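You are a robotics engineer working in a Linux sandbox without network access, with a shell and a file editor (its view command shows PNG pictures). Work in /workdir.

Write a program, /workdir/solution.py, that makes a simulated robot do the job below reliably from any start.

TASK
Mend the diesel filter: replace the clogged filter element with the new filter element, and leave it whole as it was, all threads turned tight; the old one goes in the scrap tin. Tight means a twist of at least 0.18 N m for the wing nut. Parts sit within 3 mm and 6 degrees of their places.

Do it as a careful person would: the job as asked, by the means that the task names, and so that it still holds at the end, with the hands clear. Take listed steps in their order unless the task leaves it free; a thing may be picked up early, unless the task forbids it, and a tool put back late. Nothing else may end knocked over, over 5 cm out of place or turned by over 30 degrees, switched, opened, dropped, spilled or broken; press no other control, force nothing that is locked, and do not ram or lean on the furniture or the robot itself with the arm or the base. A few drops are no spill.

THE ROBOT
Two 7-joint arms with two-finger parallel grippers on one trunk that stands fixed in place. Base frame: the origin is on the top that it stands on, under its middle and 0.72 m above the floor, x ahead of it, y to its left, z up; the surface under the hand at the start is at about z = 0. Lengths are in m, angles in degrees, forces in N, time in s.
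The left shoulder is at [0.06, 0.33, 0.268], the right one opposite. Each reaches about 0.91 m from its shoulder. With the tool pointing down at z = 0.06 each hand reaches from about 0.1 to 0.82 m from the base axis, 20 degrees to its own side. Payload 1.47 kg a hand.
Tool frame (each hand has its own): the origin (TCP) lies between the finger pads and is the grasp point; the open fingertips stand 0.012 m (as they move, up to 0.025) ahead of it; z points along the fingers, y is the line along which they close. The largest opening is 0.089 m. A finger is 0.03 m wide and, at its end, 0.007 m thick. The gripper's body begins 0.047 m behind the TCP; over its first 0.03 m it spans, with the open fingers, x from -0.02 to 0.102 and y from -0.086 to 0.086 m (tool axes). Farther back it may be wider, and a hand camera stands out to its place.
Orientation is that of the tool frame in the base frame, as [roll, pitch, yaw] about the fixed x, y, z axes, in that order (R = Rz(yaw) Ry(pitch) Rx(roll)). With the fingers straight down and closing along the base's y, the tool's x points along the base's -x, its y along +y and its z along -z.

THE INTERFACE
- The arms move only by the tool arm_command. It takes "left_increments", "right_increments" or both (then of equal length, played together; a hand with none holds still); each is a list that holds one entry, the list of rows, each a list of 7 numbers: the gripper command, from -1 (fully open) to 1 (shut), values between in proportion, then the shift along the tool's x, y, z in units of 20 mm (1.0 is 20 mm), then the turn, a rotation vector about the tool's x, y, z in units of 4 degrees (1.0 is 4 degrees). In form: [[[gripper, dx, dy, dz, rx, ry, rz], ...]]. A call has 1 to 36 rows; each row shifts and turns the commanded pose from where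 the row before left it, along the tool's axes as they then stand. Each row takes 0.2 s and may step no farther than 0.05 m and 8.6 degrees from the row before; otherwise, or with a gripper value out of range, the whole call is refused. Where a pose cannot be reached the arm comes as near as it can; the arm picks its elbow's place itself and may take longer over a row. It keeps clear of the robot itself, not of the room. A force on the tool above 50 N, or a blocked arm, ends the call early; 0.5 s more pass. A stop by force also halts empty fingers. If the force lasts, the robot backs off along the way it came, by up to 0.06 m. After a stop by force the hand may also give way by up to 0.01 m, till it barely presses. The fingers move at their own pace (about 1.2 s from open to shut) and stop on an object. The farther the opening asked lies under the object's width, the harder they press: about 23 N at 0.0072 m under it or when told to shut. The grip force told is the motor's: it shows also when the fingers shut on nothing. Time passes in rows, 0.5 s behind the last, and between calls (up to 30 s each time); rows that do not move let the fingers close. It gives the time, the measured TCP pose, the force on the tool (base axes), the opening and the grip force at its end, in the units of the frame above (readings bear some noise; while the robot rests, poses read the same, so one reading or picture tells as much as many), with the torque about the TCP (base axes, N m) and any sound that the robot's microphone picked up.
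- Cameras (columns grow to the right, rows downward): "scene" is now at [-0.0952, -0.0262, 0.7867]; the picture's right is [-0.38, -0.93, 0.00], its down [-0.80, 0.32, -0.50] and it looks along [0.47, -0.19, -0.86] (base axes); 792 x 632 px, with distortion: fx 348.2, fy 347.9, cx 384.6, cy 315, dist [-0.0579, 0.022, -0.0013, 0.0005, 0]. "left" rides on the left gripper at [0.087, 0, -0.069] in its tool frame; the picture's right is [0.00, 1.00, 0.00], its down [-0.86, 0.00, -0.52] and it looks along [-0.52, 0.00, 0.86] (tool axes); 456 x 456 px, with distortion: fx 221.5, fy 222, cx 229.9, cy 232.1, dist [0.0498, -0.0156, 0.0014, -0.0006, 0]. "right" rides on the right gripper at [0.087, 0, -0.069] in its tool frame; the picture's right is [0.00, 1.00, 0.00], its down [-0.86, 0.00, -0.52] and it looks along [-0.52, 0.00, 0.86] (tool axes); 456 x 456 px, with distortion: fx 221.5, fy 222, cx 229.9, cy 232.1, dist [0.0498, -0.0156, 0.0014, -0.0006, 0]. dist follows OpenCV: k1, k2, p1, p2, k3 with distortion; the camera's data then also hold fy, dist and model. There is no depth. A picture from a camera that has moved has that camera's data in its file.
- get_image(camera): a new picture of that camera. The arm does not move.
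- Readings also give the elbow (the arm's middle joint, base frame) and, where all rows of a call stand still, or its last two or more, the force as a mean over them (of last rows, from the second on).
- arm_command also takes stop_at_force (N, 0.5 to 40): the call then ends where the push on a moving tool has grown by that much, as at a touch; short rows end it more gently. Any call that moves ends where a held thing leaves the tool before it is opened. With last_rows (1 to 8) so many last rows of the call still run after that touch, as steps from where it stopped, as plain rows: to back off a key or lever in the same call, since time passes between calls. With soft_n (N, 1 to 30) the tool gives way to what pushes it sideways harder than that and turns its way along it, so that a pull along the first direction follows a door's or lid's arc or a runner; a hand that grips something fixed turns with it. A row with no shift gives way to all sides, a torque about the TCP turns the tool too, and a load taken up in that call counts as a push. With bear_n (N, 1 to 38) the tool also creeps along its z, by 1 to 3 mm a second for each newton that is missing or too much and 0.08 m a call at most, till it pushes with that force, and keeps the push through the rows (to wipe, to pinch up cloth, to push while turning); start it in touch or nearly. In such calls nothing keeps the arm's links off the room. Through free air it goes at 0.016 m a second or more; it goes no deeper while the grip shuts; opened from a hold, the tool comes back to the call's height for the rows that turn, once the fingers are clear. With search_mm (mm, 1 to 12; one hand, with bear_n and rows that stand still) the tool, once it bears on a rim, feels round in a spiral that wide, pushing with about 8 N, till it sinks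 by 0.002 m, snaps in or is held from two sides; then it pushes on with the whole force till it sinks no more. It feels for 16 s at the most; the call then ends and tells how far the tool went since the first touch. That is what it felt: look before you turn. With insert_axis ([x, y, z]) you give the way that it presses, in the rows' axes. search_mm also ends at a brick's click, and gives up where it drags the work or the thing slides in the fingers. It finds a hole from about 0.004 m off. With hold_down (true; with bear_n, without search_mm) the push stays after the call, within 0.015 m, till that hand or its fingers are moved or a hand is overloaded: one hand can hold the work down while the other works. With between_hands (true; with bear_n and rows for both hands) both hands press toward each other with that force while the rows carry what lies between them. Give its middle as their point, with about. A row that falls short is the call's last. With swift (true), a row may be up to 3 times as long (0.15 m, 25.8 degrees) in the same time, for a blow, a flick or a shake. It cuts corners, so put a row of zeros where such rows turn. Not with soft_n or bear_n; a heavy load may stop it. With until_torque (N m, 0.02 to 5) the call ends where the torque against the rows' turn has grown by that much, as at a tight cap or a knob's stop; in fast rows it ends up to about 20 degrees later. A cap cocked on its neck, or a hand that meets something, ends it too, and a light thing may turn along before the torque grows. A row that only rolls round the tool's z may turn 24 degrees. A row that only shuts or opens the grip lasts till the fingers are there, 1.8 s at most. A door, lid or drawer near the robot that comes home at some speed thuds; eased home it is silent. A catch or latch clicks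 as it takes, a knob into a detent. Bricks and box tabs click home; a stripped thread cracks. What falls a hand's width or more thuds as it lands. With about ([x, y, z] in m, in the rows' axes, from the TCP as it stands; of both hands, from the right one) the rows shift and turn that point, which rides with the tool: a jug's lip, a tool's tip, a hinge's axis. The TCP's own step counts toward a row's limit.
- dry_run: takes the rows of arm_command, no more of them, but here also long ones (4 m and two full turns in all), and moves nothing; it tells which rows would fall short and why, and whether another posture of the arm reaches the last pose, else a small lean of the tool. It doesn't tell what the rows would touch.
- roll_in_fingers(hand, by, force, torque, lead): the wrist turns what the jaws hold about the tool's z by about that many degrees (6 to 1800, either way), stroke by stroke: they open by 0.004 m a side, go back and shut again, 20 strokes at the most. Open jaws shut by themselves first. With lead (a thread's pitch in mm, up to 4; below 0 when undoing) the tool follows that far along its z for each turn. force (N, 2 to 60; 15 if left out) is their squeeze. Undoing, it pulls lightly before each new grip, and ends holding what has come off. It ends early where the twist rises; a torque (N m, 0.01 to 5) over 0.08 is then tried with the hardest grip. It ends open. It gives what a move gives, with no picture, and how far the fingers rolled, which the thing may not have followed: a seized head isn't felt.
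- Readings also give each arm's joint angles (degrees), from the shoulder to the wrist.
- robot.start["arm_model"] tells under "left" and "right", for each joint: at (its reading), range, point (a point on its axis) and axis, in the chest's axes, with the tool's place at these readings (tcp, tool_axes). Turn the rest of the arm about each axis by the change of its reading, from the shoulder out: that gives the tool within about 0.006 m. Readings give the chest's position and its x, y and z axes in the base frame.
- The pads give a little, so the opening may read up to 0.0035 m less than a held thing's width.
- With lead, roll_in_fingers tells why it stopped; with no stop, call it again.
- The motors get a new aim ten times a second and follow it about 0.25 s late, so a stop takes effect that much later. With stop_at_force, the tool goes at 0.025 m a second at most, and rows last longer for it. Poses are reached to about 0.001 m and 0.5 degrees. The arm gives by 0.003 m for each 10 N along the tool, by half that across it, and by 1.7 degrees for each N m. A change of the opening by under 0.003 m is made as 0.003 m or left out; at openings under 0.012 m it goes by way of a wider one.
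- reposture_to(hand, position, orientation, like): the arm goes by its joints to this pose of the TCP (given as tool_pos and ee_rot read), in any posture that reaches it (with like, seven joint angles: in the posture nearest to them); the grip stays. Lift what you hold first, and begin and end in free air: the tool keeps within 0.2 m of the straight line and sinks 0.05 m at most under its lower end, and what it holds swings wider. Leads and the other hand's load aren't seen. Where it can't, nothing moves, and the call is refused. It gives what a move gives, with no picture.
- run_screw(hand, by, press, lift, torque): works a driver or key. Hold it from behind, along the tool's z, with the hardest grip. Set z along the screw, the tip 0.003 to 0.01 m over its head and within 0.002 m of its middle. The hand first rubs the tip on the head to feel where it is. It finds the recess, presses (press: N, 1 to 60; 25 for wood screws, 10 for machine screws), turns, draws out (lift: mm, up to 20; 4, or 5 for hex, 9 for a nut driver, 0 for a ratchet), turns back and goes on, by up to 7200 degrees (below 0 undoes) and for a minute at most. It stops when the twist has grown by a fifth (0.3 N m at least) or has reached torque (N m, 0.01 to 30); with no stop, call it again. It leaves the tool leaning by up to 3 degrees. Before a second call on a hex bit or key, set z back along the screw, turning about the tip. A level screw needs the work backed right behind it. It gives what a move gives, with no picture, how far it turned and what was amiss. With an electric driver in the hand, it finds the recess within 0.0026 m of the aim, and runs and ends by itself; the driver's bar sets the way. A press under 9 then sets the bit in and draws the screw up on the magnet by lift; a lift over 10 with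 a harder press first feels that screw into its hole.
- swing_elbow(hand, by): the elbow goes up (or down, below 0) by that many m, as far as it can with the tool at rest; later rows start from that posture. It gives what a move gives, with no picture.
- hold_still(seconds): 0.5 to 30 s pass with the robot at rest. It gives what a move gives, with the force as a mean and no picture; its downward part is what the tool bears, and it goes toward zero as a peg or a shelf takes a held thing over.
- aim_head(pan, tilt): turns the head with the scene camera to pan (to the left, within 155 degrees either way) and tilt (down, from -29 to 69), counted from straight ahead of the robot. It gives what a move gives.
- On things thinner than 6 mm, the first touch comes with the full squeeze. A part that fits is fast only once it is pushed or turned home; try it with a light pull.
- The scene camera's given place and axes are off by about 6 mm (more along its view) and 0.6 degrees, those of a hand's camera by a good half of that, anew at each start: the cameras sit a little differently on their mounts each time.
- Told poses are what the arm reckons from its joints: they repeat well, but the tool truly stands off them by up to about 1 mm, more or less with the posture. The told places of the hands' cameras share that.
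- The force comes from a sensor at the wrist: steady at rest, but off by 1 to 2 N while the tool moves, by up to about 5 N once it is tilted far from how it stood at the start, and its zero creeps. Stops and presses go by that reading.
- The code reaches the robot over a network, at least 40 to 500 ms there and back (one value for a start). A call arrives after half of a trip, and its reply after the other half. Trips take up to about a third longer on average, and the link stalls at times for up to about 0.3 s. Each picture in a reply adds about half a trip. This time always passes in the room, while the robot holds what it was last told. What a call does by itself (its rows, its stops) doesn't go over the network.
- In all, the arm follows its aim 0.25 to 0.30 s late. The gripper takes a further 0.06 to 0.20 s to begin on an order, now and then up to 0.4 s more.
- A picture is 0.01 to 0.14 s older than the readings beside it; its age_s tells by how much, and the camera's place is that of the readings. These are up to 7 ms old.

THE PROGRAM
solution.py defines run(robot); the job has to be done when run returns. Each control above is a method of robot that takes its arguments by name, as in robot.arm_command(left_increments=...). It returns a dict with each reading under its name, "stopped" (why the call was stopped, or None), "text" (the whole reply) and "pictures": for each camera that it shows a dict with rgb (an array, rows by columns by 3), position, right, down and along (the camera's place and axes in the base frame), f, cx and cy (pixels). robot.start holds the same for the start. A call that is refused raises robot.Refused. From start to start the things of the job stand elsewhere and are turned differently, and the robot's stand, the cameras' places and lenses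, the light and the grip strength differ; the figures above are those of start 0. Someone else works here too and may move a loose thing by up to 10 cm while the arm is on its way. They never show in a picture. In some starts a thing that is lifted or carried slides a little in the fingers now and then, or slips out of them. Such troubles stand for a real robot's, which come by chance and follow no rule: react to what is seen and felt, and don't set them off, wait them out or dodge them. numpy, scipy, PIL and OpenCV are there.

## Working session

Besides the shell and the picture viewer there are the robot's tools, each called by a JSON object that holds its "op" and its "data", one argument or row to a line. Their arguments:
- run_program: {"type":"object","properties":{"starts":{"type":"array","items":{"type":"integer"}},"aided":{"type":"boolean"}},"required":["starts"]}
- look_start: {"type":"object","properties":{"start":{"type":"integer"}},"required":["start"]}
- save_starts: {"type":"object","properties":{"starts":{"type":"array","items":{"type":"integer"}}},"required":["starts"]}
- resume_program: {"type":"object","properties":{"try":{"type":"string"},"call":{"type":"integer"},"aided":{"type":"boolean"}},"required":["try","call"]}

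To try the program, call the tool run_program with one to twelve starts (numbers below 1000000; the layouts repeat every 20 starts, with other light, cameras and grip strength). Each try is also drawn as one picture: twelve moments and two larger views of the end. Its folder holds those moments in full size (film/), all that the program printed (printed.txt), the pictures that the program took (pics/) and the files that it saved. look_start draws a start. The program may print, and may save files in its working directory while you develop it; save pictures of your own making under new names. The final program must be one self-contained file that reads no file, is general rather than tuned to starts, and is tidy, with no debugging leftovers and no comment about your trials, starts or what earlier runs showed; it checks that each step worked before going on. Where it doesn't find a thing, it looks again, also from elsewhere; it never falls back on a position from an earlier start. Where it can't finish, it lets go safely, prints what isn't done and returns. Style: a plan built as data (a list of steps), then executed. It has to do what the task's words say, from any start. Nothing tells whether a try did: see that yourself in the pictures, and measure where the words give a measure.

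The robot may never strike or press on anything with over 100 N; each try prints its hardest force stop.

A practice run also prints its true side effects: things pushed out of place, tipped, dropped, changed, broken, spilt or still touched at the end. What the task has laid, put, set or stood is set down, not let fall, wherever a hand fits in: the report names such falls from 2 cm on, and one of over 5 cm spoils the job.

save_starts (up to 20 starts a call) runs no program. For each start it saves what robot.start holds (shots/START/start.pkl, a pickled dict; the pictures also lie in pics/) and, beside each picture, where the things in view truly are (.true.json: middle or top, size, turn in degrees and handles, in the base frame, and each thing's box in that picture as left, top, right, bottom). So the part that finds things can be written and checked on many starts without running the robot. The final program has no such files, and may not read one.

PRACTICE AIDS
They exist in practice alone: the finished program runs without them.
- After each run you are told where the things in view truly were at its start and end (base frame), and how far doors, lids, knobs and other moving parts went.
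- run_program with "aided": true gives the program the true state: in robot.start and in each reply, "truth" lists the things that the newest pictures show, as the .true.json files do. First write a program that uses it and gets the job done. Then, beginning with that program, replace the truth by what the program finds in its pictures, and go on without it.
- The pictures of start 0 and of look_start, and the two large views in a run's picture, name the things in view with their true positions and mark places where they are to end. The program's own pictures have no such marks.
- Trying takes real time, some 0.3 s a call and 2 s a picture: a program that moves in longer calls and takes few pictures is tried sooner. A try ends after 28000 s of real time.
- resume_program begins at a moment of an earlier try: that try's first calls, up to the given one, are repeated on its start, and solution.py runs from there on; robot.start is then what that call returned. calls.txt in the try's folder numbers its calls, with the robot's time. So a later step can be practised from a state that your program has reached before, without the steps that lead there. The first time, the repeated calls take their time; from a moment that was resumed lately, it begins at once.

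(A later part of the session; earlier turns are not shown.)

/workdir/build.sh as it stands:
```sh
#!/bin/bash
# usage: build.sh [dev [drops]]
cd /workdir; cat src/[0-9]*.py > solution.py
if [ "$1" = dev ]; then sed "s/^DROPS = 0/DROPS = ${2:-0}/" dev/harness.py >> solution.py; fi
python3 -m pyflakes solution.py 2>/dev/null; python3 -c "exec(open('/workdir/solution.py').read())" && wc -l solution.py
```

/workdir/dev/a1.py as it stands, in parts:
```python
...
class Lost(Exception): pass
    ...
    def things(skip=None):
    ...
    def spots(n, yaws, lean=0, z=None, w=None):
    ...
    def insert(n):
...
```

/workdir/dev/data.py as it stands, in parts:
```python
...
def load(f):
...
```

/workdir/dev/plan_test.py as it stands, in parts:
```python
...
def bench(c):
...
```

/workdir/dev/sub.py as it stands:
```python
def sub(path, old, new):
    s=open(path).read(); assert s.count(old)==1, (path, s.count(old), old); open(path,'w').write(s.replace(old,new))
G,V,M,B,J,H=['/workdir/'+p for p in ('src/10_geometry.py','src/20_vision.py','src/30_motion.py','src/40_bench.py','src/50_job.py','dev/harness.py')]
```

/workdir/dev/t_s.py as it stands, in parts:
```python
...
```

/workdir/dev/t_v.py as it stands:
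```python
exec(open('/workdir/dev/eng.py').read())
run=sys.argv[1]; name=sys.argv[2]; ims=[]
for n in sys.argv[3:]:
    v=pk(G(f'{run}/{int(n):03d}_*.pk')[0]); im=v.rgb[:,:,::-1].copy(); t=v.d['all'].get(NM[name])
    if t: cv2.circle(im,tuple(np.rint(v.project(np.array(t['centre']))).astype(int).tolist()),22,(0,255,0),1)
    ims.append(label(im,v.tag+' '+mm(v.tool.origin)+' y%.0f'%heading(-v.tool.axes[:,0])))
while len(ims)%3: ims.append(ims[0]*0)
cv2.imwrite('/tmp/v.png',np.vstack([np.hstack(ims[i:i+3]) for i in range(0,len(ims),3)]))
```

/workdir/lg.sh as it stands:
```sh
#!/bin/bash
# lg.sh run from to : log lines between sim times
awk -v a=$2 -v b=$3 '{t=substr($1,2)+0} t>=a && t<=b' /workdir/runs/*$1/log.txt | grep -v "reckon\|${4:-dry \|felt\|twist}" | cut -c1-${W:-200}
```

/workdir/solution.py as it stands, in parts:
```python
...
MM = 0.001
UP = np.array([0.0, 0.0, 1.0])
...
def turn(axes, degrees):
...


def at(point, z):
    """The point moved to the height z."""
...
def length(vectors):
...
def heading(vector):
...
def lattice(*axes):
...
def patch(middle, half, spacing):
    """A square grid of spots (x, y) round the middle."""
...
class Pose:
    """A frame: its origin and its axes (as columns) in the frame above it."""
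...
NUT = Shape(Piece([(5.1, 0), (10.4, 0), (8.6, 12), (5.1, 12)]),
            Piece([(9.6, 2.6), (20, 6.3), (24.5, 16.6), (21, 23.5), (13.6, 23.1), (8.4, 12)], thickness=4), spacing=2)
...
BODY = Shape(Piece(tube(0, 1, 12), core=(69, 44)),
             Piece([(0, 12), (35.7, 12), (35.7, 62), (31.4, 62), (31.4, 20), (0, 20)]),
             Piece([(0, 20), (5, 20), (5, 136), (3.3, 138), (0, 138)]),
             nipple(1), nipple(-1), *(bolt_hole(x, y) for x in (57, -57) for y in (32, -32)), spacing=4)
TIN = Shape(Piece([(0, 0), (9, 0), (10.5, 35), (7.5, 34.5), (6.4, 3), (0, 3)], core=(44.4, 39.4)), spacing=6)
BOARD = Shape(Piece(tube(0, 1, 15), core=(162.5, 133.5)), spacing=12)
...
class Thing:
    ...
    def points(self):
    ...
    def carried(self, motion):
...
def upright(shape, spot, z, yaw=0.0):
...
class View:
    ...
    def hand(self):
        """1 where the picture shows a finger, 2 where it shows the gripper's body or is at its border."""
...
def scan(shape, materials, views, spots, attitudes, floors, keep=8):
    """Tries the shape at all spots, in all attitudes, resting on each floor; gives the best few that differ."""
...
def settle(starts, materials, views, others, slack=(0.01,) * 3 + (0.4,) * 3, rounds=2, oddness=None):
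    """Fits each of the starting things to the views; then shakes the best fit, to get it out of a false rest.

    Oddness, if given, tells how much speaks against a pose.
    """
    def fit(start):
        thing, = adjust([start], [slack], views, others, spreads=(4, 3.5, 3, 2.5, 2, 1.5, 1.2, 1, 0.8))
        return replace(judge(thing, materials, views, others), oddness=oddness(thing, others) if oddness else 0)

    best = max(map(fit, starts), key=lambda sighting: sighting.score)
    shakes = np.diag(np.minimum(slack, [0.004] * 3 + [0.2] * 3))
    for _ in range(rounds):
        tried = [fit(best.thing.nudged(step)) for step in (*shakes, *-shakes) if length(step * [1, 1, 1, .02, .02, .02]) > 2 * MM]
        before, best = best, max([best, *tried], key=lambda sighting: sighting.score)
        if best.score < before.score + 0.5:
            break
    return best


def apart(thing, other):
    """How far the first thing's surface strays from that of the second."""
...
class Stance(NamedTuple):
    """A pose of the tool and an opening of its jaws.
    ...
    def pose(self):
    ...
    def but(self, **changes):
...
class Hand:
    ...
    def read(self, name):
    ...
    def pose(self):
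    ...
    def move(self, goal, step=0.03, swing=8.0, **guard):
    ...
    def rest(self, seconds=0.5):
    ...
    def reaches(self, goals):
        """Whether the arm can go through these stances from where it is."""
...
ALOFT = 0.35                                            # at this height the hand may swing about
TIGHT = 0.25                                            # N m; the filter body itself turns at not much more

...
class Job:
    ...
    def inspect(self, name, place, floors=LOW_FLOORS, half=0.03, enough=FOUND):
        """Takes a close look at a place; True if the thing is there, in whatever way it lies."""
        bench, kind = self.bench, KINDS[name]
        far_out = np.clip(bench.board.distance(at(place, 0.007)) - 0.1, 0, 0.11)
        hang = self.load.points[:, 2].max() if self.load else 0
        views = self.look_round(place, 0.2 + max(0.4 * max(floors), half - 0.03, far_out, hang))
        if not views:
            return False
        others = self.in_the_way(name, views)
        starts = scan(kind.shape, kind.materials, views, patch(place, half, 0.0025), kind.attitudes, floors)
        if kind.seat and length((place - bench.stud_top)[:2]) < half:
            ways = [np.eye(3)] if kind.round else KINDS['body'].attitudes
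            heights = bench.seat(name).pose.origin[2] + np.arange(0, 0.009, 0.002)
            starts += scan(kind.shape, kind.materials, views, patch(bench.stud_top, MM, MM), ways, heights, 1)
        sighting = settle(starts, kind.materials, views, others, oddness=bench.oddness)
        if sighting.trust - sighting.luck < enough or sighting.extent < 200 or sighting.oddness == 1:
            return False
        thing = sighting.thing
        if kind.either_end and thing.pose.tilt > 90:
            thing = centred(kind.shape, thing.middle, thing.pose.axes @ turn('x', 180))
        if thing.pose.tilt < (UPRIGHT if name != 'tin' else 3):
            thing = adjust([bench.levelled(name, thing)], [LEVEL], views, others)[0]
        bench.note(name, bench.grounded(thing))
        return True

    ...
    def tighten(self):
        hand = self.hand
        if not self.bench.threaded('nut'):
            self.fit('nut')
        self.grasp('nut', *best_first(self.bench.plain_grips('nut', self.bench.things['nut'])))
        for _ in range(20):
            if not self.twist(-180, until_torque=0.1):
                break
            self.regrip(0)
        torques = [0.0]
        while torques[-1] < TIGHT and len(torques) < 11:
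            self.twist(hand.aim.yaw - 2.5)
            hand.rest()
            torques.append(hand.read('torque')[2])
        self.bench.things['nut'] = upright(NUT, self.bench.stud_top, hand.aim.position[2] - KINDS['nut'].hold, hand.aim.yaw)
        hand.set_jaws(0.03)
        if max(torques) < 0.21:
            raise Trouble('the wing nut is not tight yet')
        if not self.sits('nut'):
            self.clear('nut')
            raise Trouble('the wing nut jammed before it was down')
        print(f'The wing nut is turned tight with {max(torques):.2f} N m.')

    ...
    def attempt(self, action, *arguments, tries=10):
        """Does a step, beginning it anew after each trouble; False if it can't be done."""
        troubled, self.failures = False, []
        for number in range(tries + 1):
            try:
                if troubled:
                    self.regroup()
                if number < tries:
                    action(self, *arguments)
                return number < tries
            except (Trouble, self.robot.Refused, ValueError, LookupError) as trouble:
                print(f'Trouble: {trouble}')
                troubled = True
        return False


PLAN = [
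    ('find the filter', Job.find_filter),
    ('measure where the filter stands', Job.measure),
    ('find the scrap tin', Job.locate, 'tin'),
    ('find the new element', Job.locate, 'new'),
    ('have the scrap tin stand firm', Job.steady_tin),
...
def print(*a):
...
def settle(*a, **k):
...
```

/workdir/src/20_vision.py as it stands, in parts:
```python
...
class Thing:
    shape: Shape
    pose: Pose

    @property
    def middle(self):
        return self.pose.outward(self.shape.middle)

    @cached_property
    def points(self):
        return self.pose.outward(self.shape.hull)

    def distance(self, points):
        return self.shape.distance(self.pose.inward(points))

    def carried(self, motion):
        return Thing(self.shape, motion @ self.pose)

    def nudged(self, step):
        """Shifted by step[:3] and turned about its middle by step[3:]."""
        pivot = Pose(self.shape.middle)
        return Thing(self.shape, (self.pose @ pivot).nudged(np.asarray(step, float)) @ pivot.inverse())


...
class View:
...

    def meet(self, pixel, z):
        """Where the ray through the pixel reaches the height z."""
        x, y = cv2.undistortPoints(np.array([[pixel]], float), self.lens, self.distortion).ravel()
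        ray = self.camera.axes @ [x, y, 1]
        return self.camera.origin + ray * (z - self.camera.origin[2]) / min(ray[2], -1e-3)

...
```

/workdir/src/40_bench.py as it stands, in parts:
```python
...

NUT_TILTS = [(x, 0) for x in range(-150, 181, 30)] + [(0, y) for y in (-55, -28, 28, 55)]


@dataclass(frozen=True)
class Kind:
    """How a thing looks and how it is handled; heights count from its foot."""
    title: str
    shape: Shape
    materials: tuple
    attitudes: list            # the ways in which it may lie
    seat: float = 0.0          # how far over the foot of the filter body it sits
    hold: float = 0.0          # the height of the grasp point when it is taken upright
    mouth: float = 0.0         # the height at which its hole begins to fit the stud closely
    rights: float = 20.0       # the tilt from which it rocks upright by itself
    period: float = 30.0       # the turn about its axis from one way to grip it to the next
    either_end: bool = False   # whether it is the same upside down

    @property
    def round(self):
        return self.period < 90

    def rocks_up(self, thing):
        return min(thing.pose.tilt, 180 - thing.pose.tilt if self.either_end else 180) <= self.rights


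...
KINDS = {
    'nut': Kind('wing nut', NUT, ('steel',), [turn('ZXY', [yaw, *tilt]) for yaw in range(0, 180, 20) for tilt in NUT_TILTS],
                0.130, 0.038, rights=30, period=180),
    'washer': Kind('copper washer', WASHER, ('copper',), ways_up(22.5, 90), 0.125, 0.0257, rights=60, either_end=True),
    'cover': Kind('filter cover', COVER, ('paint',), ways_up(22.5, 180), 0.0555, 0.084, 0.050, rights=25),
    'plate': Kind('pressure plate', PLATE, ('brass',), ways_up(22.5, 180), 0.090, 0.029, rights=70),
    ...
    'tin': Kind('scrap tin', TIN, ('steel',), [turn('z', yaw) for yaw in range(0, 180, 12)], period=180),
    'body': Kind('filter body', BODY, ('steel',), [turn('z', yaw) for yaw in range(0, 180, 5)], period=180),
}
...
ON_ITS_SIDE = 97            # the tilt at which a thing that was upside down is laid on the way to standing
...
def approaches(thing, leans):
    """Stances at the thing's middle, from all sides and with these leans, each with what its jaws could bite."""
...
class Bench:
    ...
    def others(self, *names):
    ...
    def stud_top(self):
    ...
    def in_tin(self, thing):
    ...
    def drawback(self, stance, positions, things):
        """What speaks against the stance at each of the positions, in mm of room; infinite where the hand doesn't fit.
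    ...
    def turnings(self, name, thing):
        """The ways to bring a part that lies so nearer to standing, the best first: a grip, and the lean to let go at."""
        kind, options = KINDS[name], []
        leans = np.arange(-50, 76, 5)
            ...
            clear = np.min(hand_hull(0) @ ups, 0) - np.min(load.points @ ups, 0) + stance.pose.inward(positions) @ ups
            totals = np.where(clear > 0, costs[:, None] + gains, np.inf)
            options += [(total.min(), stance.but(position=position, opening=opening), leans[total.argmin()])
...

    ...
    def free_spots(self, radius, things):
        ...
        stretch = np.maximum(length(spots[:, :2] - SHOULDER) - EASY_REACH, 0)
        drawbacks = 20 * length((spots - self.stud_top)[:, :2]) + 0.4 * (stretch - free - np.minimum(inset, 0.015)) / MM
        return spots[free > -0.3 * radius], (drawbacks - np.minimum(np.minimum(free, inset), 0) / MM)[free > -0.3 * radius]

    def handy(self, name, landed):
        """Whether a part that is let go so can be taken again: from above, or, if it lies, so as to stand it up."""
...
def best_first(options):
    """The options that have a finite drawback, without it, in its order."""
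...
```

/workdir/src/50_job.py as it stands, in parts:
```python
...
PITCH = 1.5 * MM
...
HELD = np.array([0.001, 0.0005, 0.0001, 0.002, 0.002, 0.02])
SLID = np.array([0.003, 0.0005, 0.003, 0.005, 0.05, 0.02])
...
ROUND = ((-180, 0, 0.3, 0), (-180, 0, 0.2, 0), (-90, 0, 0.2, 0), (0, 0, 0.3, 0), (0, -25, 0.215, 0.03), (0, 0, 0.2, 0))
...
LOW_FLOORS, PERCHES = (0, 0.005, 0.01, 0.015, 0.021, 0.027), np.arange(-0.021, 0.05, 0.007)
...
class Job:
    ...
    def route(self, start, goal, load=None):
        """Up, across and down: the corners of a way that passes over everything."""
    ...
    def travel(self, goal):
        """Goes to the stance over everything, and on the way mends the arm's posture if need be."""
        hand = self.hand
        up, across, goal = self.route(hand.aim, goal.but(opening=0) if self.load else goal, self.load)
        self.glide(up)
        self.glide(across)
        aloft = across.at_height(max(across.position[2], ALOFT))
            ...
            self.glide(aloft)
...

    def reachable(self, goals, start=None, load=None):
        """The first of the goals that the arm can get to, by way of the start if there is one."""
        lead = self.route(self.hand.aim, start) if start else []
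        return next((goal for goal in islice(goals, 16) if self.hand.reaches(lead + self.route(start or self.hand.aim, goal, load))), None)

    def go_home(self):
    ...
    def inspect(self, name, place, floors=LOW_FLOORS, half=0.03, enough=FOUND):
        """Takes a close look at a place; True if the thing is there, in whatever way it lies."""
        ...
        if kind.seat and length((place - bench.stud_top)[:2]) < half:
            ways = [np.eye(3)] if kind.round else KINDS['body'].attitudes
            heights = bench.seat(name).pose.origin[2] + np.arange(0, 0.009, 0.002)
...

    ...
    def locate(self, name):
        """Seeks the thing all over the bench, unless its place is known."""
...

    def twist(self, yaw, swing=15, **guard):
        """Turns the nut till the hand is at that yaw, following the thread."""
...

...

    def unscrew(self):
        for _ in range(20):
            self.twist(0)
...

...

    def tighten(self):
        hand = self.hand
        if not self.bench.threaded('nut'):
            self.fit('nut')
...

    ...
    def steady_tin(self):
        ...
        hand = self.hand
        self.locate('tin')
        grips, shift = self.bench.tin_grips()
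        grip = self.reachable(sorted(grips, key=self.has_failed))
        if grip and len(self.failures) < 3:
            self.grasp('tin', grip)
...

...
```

```bash
cd /workdir && W=170 ./lg.sh 030_start188 436 500;  W=170 ./lg.sh 030_start206 345 560 "dry \|twist"; python3 dev/t_v.py 030_start188 tin 29 30 31 36 37 38
```

```text
[453]   inspect p44 True (289.5 -83.4 243.3) old e=0.77 c=0.77 x=1424 at (296.2 -59.1 54.3) tilt 0 | true d=(-0.8 0.9 0.3) tilt 0
[453]  grasp old (296.2 -59.1 94.3) y0 l0 w68
[470]   sighted p45 True old e=0.75 c=0.62 x=700 at (296.2 -59.5 54.3) tilt 0 | true d=(-0.8 0.5 0.3) tilt 0
[474]   sighted p46 True old e=0.68 c=0.55 x=779 at (296.5 -59.6 54.3) tilt 0 | true d=(-0.5 0.4 0.3) tilt 0
[476]   grasped old (296.2 -59.5 94.3) y-0 l0 w0 w 0.0515
[482]   sighted p47 True tin e=0.71 c=0.25 x=866 at (289.3 -83.4 32.6) tilt 0 | true d=(-0.7 0.6 -0.4) tilt 0
[482]  set_down old (289.3 -83.4 93.1) y0 l0 w64
[488]   #290 stopped in row 13 (right hand): TOUCH [0.2895, -0.0835, 0.0944] [0.3, -0.1, 0.1] w 0.0515
[500]   inspect p50 True (289.3 -83.4 53.1) old e=0.80 c=0.73 x=1427 at (289.1 -83.1 54.7) tilt 0 | true d=(-0.9 0.9 0.7) tilt 0
[500] STEP fit_new call 305 cpu 100
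[500]  grasp new (438.6 -22.3 90.1) y30 l0 w68
[349] Trouble: the copper washer has slipped out of the hand
[360]   regrouped; truth {'washer': ([0.416, 0.051, 0.018], 180)}
[375]   inspect p27 False (377.3 75.0 193.1) washer e=0.00 c=0.00 x=0 at (364.8 85.0 35.7) tilt 68 | true d=(-51.2 34.0 17.7) tilt 180
[390]   REPOSTURE [   8.4   43.4   64.9   45.1  -40.6  107.7 -129.1] (550.0 16.1 380.0) y0 l0 w89
[392]    ->  [  25.6   33.5   19.5   46.5  -10.9  101.4 -140.3]
[404]   places washer ['(424.0 52.0)', '(350.2 91.3)', '(250.0 -220.0)', '(312.0 -220.0)', '(372.0 -220.0)'] [0.416, 0.051, 0.018]
[419]   inspect p34 True (424.0 52.0 10.2) washer e=0.79 c=0.74 x=519 at (415.9 51.4 17.6) tilt 3 | true d=(-0.1 0.4 -0.4) tilt 180
[419]  grasp washer (424.2 49.6 40.0) y-192 l0 w42
[436]   REPOSTURE [ -7.2  18.9  65.6  84.6 -17.1  87.2  70. ] (424.2 49.6 350.0) y-192 l0 w42
[438]    ->  [44.5  9.9  2.  84.8 -0.4 85.3 58.5]
[441]   sighted p35 True washer e=0.69 c=0.74 x=290 at (415.5 51.2 17.5) tilt 0 | true d=(-0.5 0.2 -0.5) tilt 180
[446]   #223 stopped in row 5 (right hand): TOUCH [0.4234, 0.0493, 0.0417] [-0.2, -0.2, 0.7] w 0.0421
[446]     felt 1.7 (-0.4 -0.1 0.0) [ 0.   -0.    0.07] [-0.2 -0.2  0.7]
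[447]   sighted p36 True washer e=0.63 c=0.78 x=314 at (415.8 50.6 17.5) tilt 0 | true d=(-0.2 -0.4 -0.5) tilt 180
[449] Trouble: the jaws did not close on the copper washer
[460]   regrouped; truth {'washer': ([0.415, 0.048, 0.018], 180)}
[475]   inspect p39 True (415.5 51.2 17.5) washer e=0.78 c=0.76 x=542 at (414.9 48.4 17.6) tilt 2 | true d=(-0.1 0.4 -0.4) tilt 180
[475]  grasp washer (415.7 48.5 44.3) y-174 l-20 w42
[494]   sighted p40 True washer e=0.71 c=0.89 x=286 at (414.6 47.9 17.5) tilt 0 | true d=(-0.4 -0.1 -0.5) tilt 180
[498]     felt -0.0 (0.5 0.0 0.7) [ 0.21 -0.18 -0.09] [ 0.  -0.7  2.2]
[498]   sighted p41 True washer e=0.69 c=0.89 x=295 at (414.5 47.9 17.5) tilt 0 | true d=(-0.5 -0.1 -0.5) tilt 180
[501] Trouble: the jaws did not close on the copper washer
[512]   regrouped; truth {'washer': ([0.413, 0.056, 0.018], 180)}
[526]   inspect p44 True (414.6 47.9 17.5) washer e=0.78 c=0.76 x=529 at (413.2 55.7 18.0) tilt 3 | true d=(0.2 -0.3 -0.0) tilt 180
[526]  DRAG washer
[553]   #275 stopped in row 10 (right hand): TOUCH [0.4239, 0.0494, 0.0479] [-0.5, -0.2, 1.3] w 0.0
[553]     felt 3.8 (0.0 -0.2 0.0) [-0.06 -0.35  0.07] [-0.5 -0.2  1.3]
```

View /tmp/v.png

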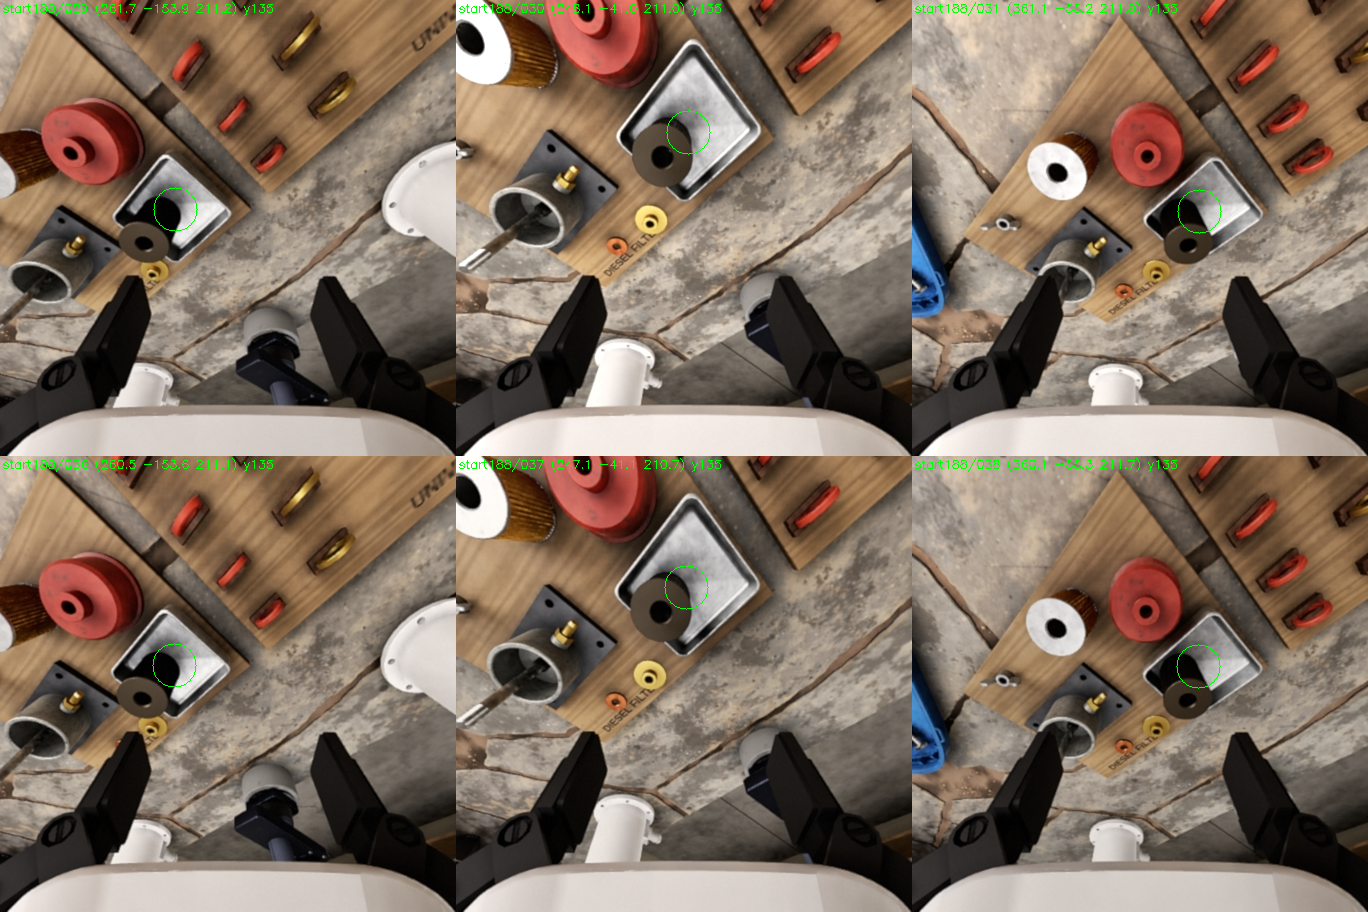

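```bash
cd /workdir && python3 dev/t_s.py 030_start188 tin 31 290 -83.4 32.6 | cut -c1-150; python3 dev/t_s.py 030_start188 tin 38 289.1 -83.5 32.5 | cut -c1-150
```

```text
{'name': 'scrap tin', 'centre': [0.29, -0.084, 0.033], 'size': [0.11, 0.1, 0.035], 'yaw': -90.0, 'tilt': 0, 'foot_top_z': [0.015, 0.05]}
(287.5 -80.9  27.5) 0 84 -> (288.5 -83.0  30.6) 3 e 0.56 c -0.09 x 2962 score -14.3
(285.0 -90.9  17.5) 0 108 -> (285.8 -89.3  21.3) 2 e 0.24 c -0.18 x 2908 score -32.6
(307.5 -78.4  44.5) 0 156 -> (305.8 -78.4  42.0) 2 e 0.18 c -0.36 x 2762 score -11.3
(300.0 -95.9  32.5) 0 120 -> (298.9 -96.7  33.0) 2 e 0.16 c -0.26 x 2900 score -11.2
(290.0 -110.9  17.5) 0 36 -> (290.2 -110.9  17.0) 1 e 0.13 c -0.13 x 2927 score -38.2
(305.0 -55.9  38.5) 0 144 -> (306.6 -54.8  38.2) 5 e 0.14 c -0.66 x 2757 score -17.3
(282.5 -60.9  22.5) 0 48 -> (282.2 -61.1  28.8) 1 e 0.15 c -0.39 x 2788 score -39.6
true (289.2 -83.0  31.3) 5 e 0.61 c -0.11 x 2980 score 15.6
{'name': 'scrap tin', 'centre': [0.29, -0.084, 0.033], 'size': [0.11, 0.1, 0.035], 'yaw': -90.0, 'tilt': 0, 'foot_top_z': [0.015, 0.05]}
(286.6 -81.0  22.5) 0 84 -> (287.8 -82.8  29.3) 3 e 0.55 c -0.04 x 2953 score -14.1
(289.1 -86.0  38.5) 0 12 -> (288.8 -86.3  34.6) 0 e 0.28 c -0.13 x 2981 score -2.9
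(289.1 -78.5  44.5) 0 72 -> (288.8 -80.0  42.6) 1 e 0.23 c -0.22 x 3024 score -12.2
(306.6 -78.5  44.5) 0 156 -> (304.2 -78.3  41.6) 3 e 0.18 c -0.29 x 2825 score -10.1
(289.1 -111.0  32.5) 0 24 -> (290.8 -110.7  32.3) 3 e 0.17 c -0.14 x 3105 score -9.4
(306.6 -108.5  27.5) 0 36 -> (306.1 -108.9  26.1) 2 e 0.13 c -0.13 x 2744 score -36.9
(299.1 -71.0  32.5) 0 48 -> (297.8 -69.6  28.5) 2 e 0.14 c -0.37 x 2752 score -39.6
true (289.3 -83.0  31.1) 5 e 0.61 c -0.06 x 2989 score -11.0
```

```bash
cd /workdir && cat > /tmp/p5.py <<'E'
exec(open('/workdir/dev/sub.py').read())
sub(J,"oddness=bench.oddness)","oddness=bench.oddness if kind.seat else None)")
sub(J,"TIGHT = 0.25  ","TIGHT = 0.23  ")
sub(J,"if max(torques) < 0.21:","if max(torques) < 0.2:")
E
python3 /tmp/p5.py && ./build.sh && awk 'length>120 {print FILENAME": "FNR": "$0}' src/*.py; python3 - <<'E'
import ast,re
s=open('/workdir/solution.py').read(); t=ast.parse(s)
names=set()
for n in ast.walk(t):
    if isinstance(n,(ast.FunctionDef,ast.ClassDef)): names.add(n.name)
    elif isinstance(n,ast.alias): names.add(n.asname or n.name)
    elif isinstance(n,ast.Name) and isinstance(n.ctx,ast.Store): names.add(n.id)
    elif isinstance(n,ast.Attribute) and isinstance(n.ctx,ast.Store): names.add(n.attr)
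    elif isinstance(n,ast.arg): names.add(n.arg)
print([n for n in names if len(re.findall(r'\b'+re.escape(n)+r'\b',s))<2])
for f in ast.walk(t):
    if isinstance(f,ast.FunctionDef):
        st={n.id for n in ast.walk(f) if isinstance(n,ast.Name) and isinstance(n.ctx,ast.Store)}|{a.arg for a in f.args.args}
        ld={n.id for n in ast.walk(f) if isinstance(n,ast.Name) and isinstance(n.ctx,ast.Load)}
        if st-ld-{'_','self'}: print(f.name,st-ld)
E
```

```text
1822 solution.py
src/10_geometry.py: 137:                 for angle in np.arctan2(eye[1], eye[0]) + np.arccos(cosine) * np.array([1, -1]) if abs(cosine) < 1 else ():
src/20_vision.py: 25:     return float(np.interp(opening, [0.03, 0.04, 0.05, 0.06, 0.075, 0.089], [0.025, 0.024, 0.0228, 0.021, 0.017, 0.012]))
src/20_vision.py: 346:         tried = [fit(best.thing.nudged(step)) for step in (*shakes, *-shakes) if length(step * [1, 1, 1, .02, .02, .02]) > 2 * MM]
src/20_vision.py: 375:             now, then = cv2.remap(view.lab, pixels, None, cv2.INTER_LINEAR), cv2.remap(past.lab, past_pixels, None, cv2.INTER_LINEAR)
src/30_motion.py: 57:         return [Stance(row[:3].round(4), row[3], row[4], goal.opening, row[5]) for row in np.linspace(first, last, count + 1)[1:]]
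src/40_bench.py: 45:     'nut': Kind('wing nut', NUT, ('steel',), [turn('ZXY', [yaw, *tilt]) for yaw in range(0, 180, 20) for tilt in NUT_TILTS],
src/40_bench.py: 85:     across, tips = lattice(np.linspace(-0.56, 0.56, 5) * thing.shape.reach, np.linspace(z.min(), z.max(), 16) + 3 * MM).T
src/40_bench.py: 102:     sound = (skew < 0.3 * width) & (width > 3 * MM) & (passed < 0.0415) & (tips - z.min() < 0.062) & (tips - spot[:, 1] < 0.03)
src/40_bench.py: 167:         return upright(thing.shape, thing.middle, floor if abs(floor - z) < 2.5 * MM else z, heading(thing.pose.axes[:, 0]))
src/40_bench.py: 228:                                  for stance, *found in approaches(self.things[name], [0]) for cost, position, opening in zip(*found)])
src/40_bench.py: 231:         """The ways to bring a part that lies so nearer to standing, the best first: a grip, and the lean to let go at."""
src/40_bench.py: 239:             gains = np.where(tilts <= kind.rights, 0.5 * tilts, 60 + 0.3 * np.abs(tilts - ON_ITS_SIDE)) + (leans / 25) ** 2
src/40_bench.py: 267:         return spots[free > -0.3 * radius], (drawbacks - np.minimum(np.minimum(free, inset), 0) / MM)[free > -0.3 * radius]
src/40_bench.py: 299:         return best_first(self.landings(load, stance, spot[None], 0, windings(heading(tin.axes[:, 0]), 45), self.others(name)))
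src/40_bench.py: 310:         return best_first([(self.drawback(grip, grip.position + [0 * shift, shift], others).max(), grip) for grip in grips]), shift
src/40_bench.py: 328:                 options.append((0.3 * cost + self.drawback(stance, touch + way, others).max(), stance.but(position=touch), way[-1]))
src/50_job.py: 23: LOOKOUTS = ((0.38, 0.05, 0.38, 0), (0.33, -0.05, 0.38, -90), (0.27, 0.05, 0.38, -180), (0.5, -0.2, 0.38, 0), (0.4, 0.2, 0.38, -30))
src/50_job.py: 88:         return next((goal for goal in islice(goals, 16) if self.hand.reaches(lead + self.route(start or self.hand.aim, goal, load))), None)
src/50_job.py: 121:                 bodies = scan(BODY, steel, views, patch(cover.thing.middle, 0.006, 0.003), KINDS['body'].attitudes, [BOARD.height], 2)
src/50_job.py: 124:                     boards = [Thing(BOARD, body.thing.pose @ Pose((side * 0.075, 0, -BOARD.height))) for side in (1, -1)]
src/50_job.py: 148:         close = [self.look_from(Stance(at(bench.stud_top, z) + turn('z', yaw)[:, 0] * back, yaw, lean)) for yaw, lean, z, back in ROUND]
src/50_job.py: 151:         bench.things['nut'], = scan(NUT, ('steel',), close, patch(bench.stud_top, 0.002, 0.001), KINDS['body'].attitudes, [z], 1)
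src/50_job.py: 229:             tins = scan(TIN, kind.materials, views, patch(bench.board.middle, 0.22, 0.005), kind.attitudes, (0, 0.008, 0.015), 3)
src/50_job.py: 233:             now, then = ([thing for key, thing in known.items() if key not in ('body', 'tin')] for known in (bench.things, earlier[1]))
src/50_job.py: 237:             found.insert(int(np.sum(heats[:1] > 0.25)), (bench.stud_top, perches[perches < bench.stud_top[2] + 0.003], 0.04))
src/50_job.py: 239:         return found + [(point, LOW_FLOORS) for point in points[:3] if all(length(point - other) > 0.03 for other, *_ in found)]
src/50_job.py: 351:         for grip, lean in chain([(plain, 0)] if plain else [], bench.turnings(name, bench.things[name]) if not plain else []):
src/50_job.py: 414:         return self.hand.move(Stance(aim.position + PITCH * (yaw - aim.yaw) / 360 * UP, yaw, opening=0), swing=swing, **guard)
src/50_job.py: 437:                 self.bench.things['nut'] = upright(NUT, self.bench.stud_top, self.hand.aim.position[2] - KINDS['nut'].hold)
src/50_job.py: 474:         self.bench.things['nut'] = upright(NUT, self.bench.stud_top, hand.aim.position[2] - KINDS['nut'].hold, hand.aim.yaw)
src/50_job.py: 534:         firm, slid = (settle([self.load.carried(view.tool)], kind.materials, [view], bench.others(), slack, 1) for slack in (HELD, SLID))
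src/50_job.py: 535:         sighting = slid if slid.edges > firm.edges + (0.02 if apart(slid.thing, firm.thing) > 3 * MM else 0.12) else firm
src/50_job.py: 581:         if not (self.inspect('old', bench.things.pop('old', bench.things['tin']).middle) and bench.in_tin(bench.things['old'])):
['__matmul__', 'run']
```

```bash
cd /workdir && cat > /tmp/p6.py <<'E'
exec(open('/workdir/dev/sub.py').read())
sub(G,'''                for angle in np.arctan2(eye[1], eye[0]) + np.arccos(cosine) * np.array([1, -1]) if abs(cosine) < 1 else ():
                    ray''','''                for side in (1, -1) if abs(cosine) < 1 else ():
                    angle = np.arctan2(eye[1], eye[0]) + side * np.arccos(cosine)
                    ray''')
sub(V,'''    return float(np.interp(opening, [0.03, 0.04, 0.05, 0.06, 0.075, 0.089], [0.025, 0.024, 0.0228, 0.021, 0.017, 0.012]))
''','''    return float(np.interp(opening / MM, [30, 40, 50, 60, 75, 89], [25, 24, 22.8, 21, 17, 12])) * MM
''')
sub(V,'''    shakes = np.diag(np.minimum(slack, [0.004] * 3 + [0.2] * 3))
''','''    sizes = np.minimum(slack, [0.004] * 3 + [0.2] * 3)
    shakes = np.diag(sizes)[sizes > [0.002] * 3 + [0.1] * 3]
''')
sub(V,'''for step in (*shakes, *-shakes) if length(step * [1, 1, 1, .02, .02, .02]) > 2 * MM]''','''for step in (*shakes, *-shakes)]''')
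sub(V,'''            now, then = cv2.remap(view.lab, pixels, None, cv2.INTER_LINEAR), cv2.remap(past.lab, past_pixels, None, cv2.INTER_LINEAR)
            change = now - then
''','''            change = cv2.remap(view.lab, pixels, None, cv2.INTER_LINEAR)
            change -= cv2.remap(past.lab, past_pixels, None, cv2.INTER_LINEAR)
''')
sub(M,'''        return [Stance(row[:3].round(4), row[3], row[4], goal.opening, row[5]) for row in np.linspace(first, last, count + 1)[1:]]
''','''        rows = np.linspace(first, last, count + 1)[1:]
        return [Stance(row[:3].round(4), row[3], row[4], goal.opening, row[5]) for row in rows]
''')
sub(B,'''NUT_TILTS = [(x, 0) for x in range(-150, 181, 30)] + [(0, y) for y in (-55, -28, 28, 55)]
''','''NUT_TILTS = [(x, 0) for x in range(-150, 181, 30)] + [(0, y) for y in (-55, -28, 28, 55)]
NUT_ATTITUDES = [turn('ZXY', [yaw, *tilt]) for yaw in range(0, 180, 20) for tilt in NUT_TILTS]
''')
sub(B,'''[turn('ZXY', [yaw, *tilt]) for yaw in range(0, 180, 20) for tilt in NUT_TILTS],
                0.130''','''NUT_ATTITUDES, 0.130''')
sub(B,'''    across, tips = lattice(np.linspace(-0.56, 0.56, 5) * thing.shape.reach, np.linspace(z.min(), z.max(), 16) + 3 * MM).T
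''','''    across, tips = lattice(np.linspace(-0.56, 0.56, 5) * thing.shape.reach,
                           np.linspace(z.min(), z.max(), 16) + 3 * MM).T
''')
sub(B,'''    sound = (skew < 0.3 * width) & (width > 3 * MM) & (passed < 0.0415) & (tips - z.min() < 0.062) & (tips - spot[:, 1] < 0.03)
    sound &= (lowest > thing.points[:, 2].min()) & (np.min(depths, 0) > 2 * MM)
''','''    sound = (skew < 0.3 * width) & (width > 3 * MM) & (passed < 0.0415) & (np.min(depths, 0) > 2 * MM)
    sound &= (tips - z.min() < 0.062) & (tips - spot[:, 1] < 0.03) & (lowest > thing.points[:, 2].min())
''')
sub(B,'''        return upright(thing.shape, thing.middle, floor if abs(floor - z) < 2.5 * MM else z, heading(thing.pose.axes[:, 0]))
''','''        return upright(thing.shape, thing.middle, floor if abs(floor - z) < 2.5 * MM else z, thing.pose.yaw)
''')
sub(G,'''    @property
    def tilt(self):''','''    @property
    def yaw(self):
        return heading(self.axes[:, 0])

    @property
    def tilt(self):''')
import re
for p in (B,J):
    s=open(p).read(); s=re.sub(r'heading\(([\w.]+)\.axes\[:, 0\]\)',r'\1.yaw',s); open(p,'w').write(s)
sub(B,'''                                 for stance, *found in approaches(self.things[name], [0]) for cost, position, opening in zip(*found)])
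''','''                                 for stance, *found in approaches(self.things[name], [0])
                                 for cost, position, opening in zip(*found)])
''')
sub(B,'''        """The ways to bring a part that lies so nearer to standing, the best first: a grip, and the lean to let go at."""
''','''        """The ways to bring a part that lies so nearer to standing, the best first: a grip, and a lean to let go at."""
''')
sub(B,'''            gains = np.where(tilts <= kind.rights, 0.5 * tilts, 60 + 0.3 * np.abs(tilts - ON_ITS_SIDE)) + (leans / 25) ** 2
''','''            outcomes = np.where(tilts <= kind.rights, 0.5 * tilts, 60 + 0.3 * np.abs(tilts - ON_ITS_SIDE))
''')
sub(B,"costs[:, None] + gains, np.inf","costs[:, None] + outcomes + (leans / 25) ** 2, np.inf")
sub(B,'''        drawbacks = 20 * length((spots - self.stud_top)[:, :2]) + 0.4 * (stretch - free - np.minimum(inset, 0.015)) / MM
        return spots[free > -0.3 * radius], (drawbacks - np.minimum(np.minimum(free, inset), 0) / MM)[free > -0.3 * radius]
''','''        drawbacks = 20 * length((spots - self.stud_top)[:, :2]) + 0.4 * (stretch - free - np.minimum(inset, 0.015)) / MM
        drawbacks -= np.minimum(np.minimum(free, inset), 0) / MM
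        return spots[free > -0.3 * radius], drawbacks[free > -0.3 * radius]
''')
sub(B,'''        return best_first([(self.drawback(grip, grip.position + [0 * shift, shift], others).max(), grip) for grip in grips]), shift
''','''        costs = [self.drawback(grip, grip.position + [0 * shift, shift], others).max() for grip in grips]
        return best_first(zip(costs, grips)), shift
''')
sub(B,'''                options.append((0.3 * cost + self.drawback(stance, touch + way, others).max(), stance.but(position=touch), way[-1]))
''','''                total = 0.3 * cost + self.drawback(stance, touch + way, others).max()
                options.append((total, stance.but(position=touch), way[-1]))
''')
sub(J,'''(0.27, 0.05, 0.38, -180), (0.5, -0.2''','''(0.27, 0.05, 0.38, -180),
            (0.5, -0.2''')
sub(J,'''        lead = self.route(self.hand.aim, start) if start else []
        return next((goal for goal in islice(goals, 16) if self.hand.reaches(lead + self.route(start or self.hand.aim, goal, load))), None)
''','''        hand = self.hand
        lead, start = (self.route(hand.aim, start), start) if start else ([], hand.aim)
        return next((goal for goal in islice(goals, 16) if hand.reaches(lead + self.route(start, goal, load))), None)
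''')
sub(J,'''                bodies = scan(BODY, steel, views, patch(cover.thing.middle, 0.006, 0.003), KINDS['body'].attitudes, [BOARD.height], 2)
''','''                bodies = scan(BODY, steel, views, patch(cover.thing.middle, 0.006, 0.003), STANDING, [BOARD.height], 2)
''')
sub(J,'''                    boards = [Thing(BOARD, body.thing.pose @ Pose((side * 0.075, 0, -BOARD.height))) for side in (1, -1)]
''','''                    boards = [Thing(BOARD, body.thing.pose @ Pose((x, 0, -BOARD.height))) for x in (0.075, -0.075)]
''')
sub(J,'''yaw, lean)) for yaw, lean, z, back in ROUND]''','''yaw, lean))
                 for yaw, lean, z, back in ROUND]''')
sub(J,"patch(bench.stud_top, 0.002, 0.001), KINDS['body'].attitudes,","patch(bench.stud_top, 0.002, 0.001), STANDING,")
sub(J,"ways = [np.eye(3)] if kind.round else KINDS['body'].attitudes","ways = [np.eye(3)] if kind.round else STANDING")
sub(B,"[turn('z', yaw) for yaw in range(0, 180, 5)], period","STANDING, period")
sub(B,"NUT_TILTS = [","STANDING = [turn('z', yaw) for yaw in range(0, 180, 5)]\nNUT_TILTS = [")
sub(J,'''            tins = scan(TIN, kind.materials, views, patch(bench.board.middle, 0.22, 0.005), kind.attitudes, (0, 0.008, 0.015), 3)
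''','''            spots = patch(bench.board.middle, 0.22, 0.005)
            tins = scan(TIN, kind.materials, views, spots, kind.attitudes, (0, 0.008, BOARD.height), 3)
''')
sub(J,'''if key not in ('body', 'tin')] for known in (bench.things, earlier[1]))''','''if key not in ('body', 'tin')]
                         for known in (bench.things, earlier[1]))''')
sub(J,'''            found.insert(int(np.sum(heats[:1] > 0.25)), (bench.stud_top, perches[perches < bench.stud_top[2] + 0.003], 0.04))
''','''            on_filter = bench.stud_top, perches[perches < bench.stud_top[2] + 0.003], 0.04
            found.insert(int(np.sum(heats[:1] > 0.25)), on_filter)
''')
sub(J,'''        return found + [(point, LOW_FLOORS) for point in points[:3] if all(length(point - other) > 0.03 for other, *_ in found)]
''','''        points = [point for point in points[:3] if all(length(point - other) > 0.03 for other, *_ in found)]
        return found + [(point, LOW_FLOORS) for point in points]
''')
sub(J,'''chain([(plain, 0)] if plain else [], bench.turnings(name, bench.things[name]) if not plain else []):''','''[(plain, 0)] if plain else bench.turnings(name, bench.things[name]):''')
sub(J,'''        return self.hand.move(Stance(aim.position + PITCH * (yaw - aim.yaw) / 360 * UP, yaw, opening=0), swing=swing, **guard)
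''','''        goal = Stance(aim.position + PITCH * (yaw - aim.yaw) / 360 * UP, yaw, opening=0)
        return self.hand.move(goal, swing=15, **guard)
''')
sub(J,"def twist(self, yaw, swing=15, **guard)","def twist(self, yaw, **guard)")
sub(J,'''                self.bench.things['nut'] = upright(NUT, self.bench.stud_top, self.hand.aim.position[2] - KINDS['nut'].hold)
                return
''','''                self.note_nut()
                return
''')
sub(J,'''        self.bench.things['nut'] = upright(NUT, self.bench.stud_top, hand.aim.position[2] - KINDS['nut'].hold, hand.aim.yaw)
''','''        self.note_nut()
''')
sub(J,'''    def unscrew(self):
''','''    def note_nut(self):
        """Notes the nut as standing on the stud's axis, where the jaws have it."""
        aim = self.hand.aim
        self.bench.things['nut'] = upright(NUT, self.bench.stud_top, aim.position[2] - KINDS['nut'].hold, aim.yaw)

    def unscrew(self):
        """Undoes the nut by half turns, till it comes away."""
''')
sub(J,'''    def tighten(self):
''','''    def tighten(self):
        """Runs the nut down by half turns, then draws it tight in small steps, reading the torque at rest."""
''')
sub(J,'''        firm, slid = (settle([self.load.carried(view.tool)], kind.materials, [view], bench.others(), slack, 1) for slack in (HELD, SLID))
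        sighting = slid if slid.edges > firm.edges + (0.02 if apart(slid.thing, firm.thing) > 3 * MM else 0.12) else firm
''','''        load = self.load.carried(view.tool)
        firm, slid = (settle([load], kind.materials, [view], bench.others(), slack, 1) for slack in (HELD, SLID))
        margin = 0.02 if apart(slid.thing, firm.thing) > 3 * MM else 0.12
        sighting = slid if slid.edges > firm.edges + margin else firm
''')
sub(J,'''        if not (self.inspect('old', bench.things.pop('old', bench.things['tin']).middle) and bench.in_tin(bench.things['old'])):
''','''        self.locate('tin')
        place = bench.things.pop('old', bench.things['tin']).middle
        if not (self.inspect('old', place) and bench.in_tin(bench.things['old'])):
''')
E
python3 /tmp/p6.py && ./build.sh && awk 'length>120 {print FILENAME": "FNR": "$0}' src/*.py; python3 - <<'E'
import ast,re
s=open('/workdir/solution.py').read(); t=ast.parse(s)
used={n.attr for n in ast.walk(t) if isinstance(n,ast.Attribute) and isinstance(n.ctx,ast.Load)}|{n.id for n in ast.walk(t) if isinstance(n,ast.Name) and isinstance(n.ctx,ast.Load)}
d=set()
for n in ast.walk(t):
    if isinstance(n,(ast.FunctionDef,ast.ClassDef)): d.add(n.name)
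    elif isinstance(n,ast.alias): d.add(n.asname or n.name)
    elif isinstance(n,ast.Name) and isinstance(n.ctx,ast.Store): d.add(n.id)
    elif isinstance(n,ast.Attribute) and isinstance(n.ctx,ast.Store): d.add(n.attr)
print(d-used)
E
grep -n "\.yaw" src/40_bench.py src/50_job.py | grep -v "aim.yaw\|grip.yaw\|goal.yaw\|stance.yaw" | cut -c1-170
```

```text
1854 solution.py
{'run', '__matmul__', '__init__', '_', 'meet'}
src/40_bench.py:169:        return upright(thing.shape, thing.middle, floor if abs(floor - z) < 2.5 * MM else z, thing.pose.yaw)
src/40_bench.py:212:        yaws = windings(thing.pose.yaw if not kind.round else 0, kind.period)
src/40_bench.py:277:            standing = upright(kind.shape, landed.middle, BOARD.height, landed.pose.yaw)
src/40_bench.py:303:        return best_first(self.landings(load, stance, spot[None], 0, windings(tin.yaw, 45), self.others(name)))
src/50_job.py:138:        bench.board = upright(BOARD, board.middle, 0, board.pose.yaw)
src/50_job.py:158:        bench.things['nut'] = upright(NUT, bench.stud_top, z, nut.pose.yaw)
```

```bash
cd /workdir && python3 - <<'E'
exec(open('/workdir/dev/sub.py').read())
s=open(V).read(); a=s.index('    def meet('); b=s.index('    @cached_property\n    def lab'); open(V,'w').write(s[:a]+s[b:])
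s=open(G).read()
open(G,'w').write('''"""Replaces the element of a diesel filter.

The right hand's camera finds each thing by fitting a model of its shape to the edges in the pictures. The hand
takes the filter apart, puts the clogged element in the scrap tin and builds the filter up again round the new one.
Each step checks its outcome by sight or touch, and begins anew if a part has been moved or has slipped.
The plan is the list PLAN at the end.
"""
'''+s)
sub(J,'''        """Does a step, beginning it anew after each trouble; False if it can't be done."""
''','''        """Does a step, beginning it anew after each trouble or fit that comes to nothing; False if it can't be done."""
''')
E
./build.sh && awk 'length>120' solution.py; sed -n 100,112p src/20_vision.py; cp solution.py final_v1.py
```

```text
1855 solution.py
        flat = local[..., :2] / np.maximum(local[..., 2:], 1e-3)
        r2 = np.minimum(flat[..., :1] ** 2 + flat[..., 1:] ** 2, 2.5)
        swell = 1 + r2 * (k1 + r2 * (k2 + r2 * k3)) + 2 * (p2 * flat[..., :1] + p1 * flat[..., 1:])
        return (flat * swell + r2 * [p2, p1]) * self.lens.diagonal()[:2] + self.lens[:2, 2]

    @cached_property
    def lab(self):
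        balanced = np.clip(self.rgb * self.mount.gain / 255, 0, 1).astype(np.float32)
        return cv2.cvtColor(cv2.GaussianBlur(balanced, (0, 0), 0.6), cv2.COLOR_RGB2Lab)

    @cached_property
    def hand(self):
        """1 where the picture shows a finger, 2 where it shows the gripper's body or is at its border."""
```

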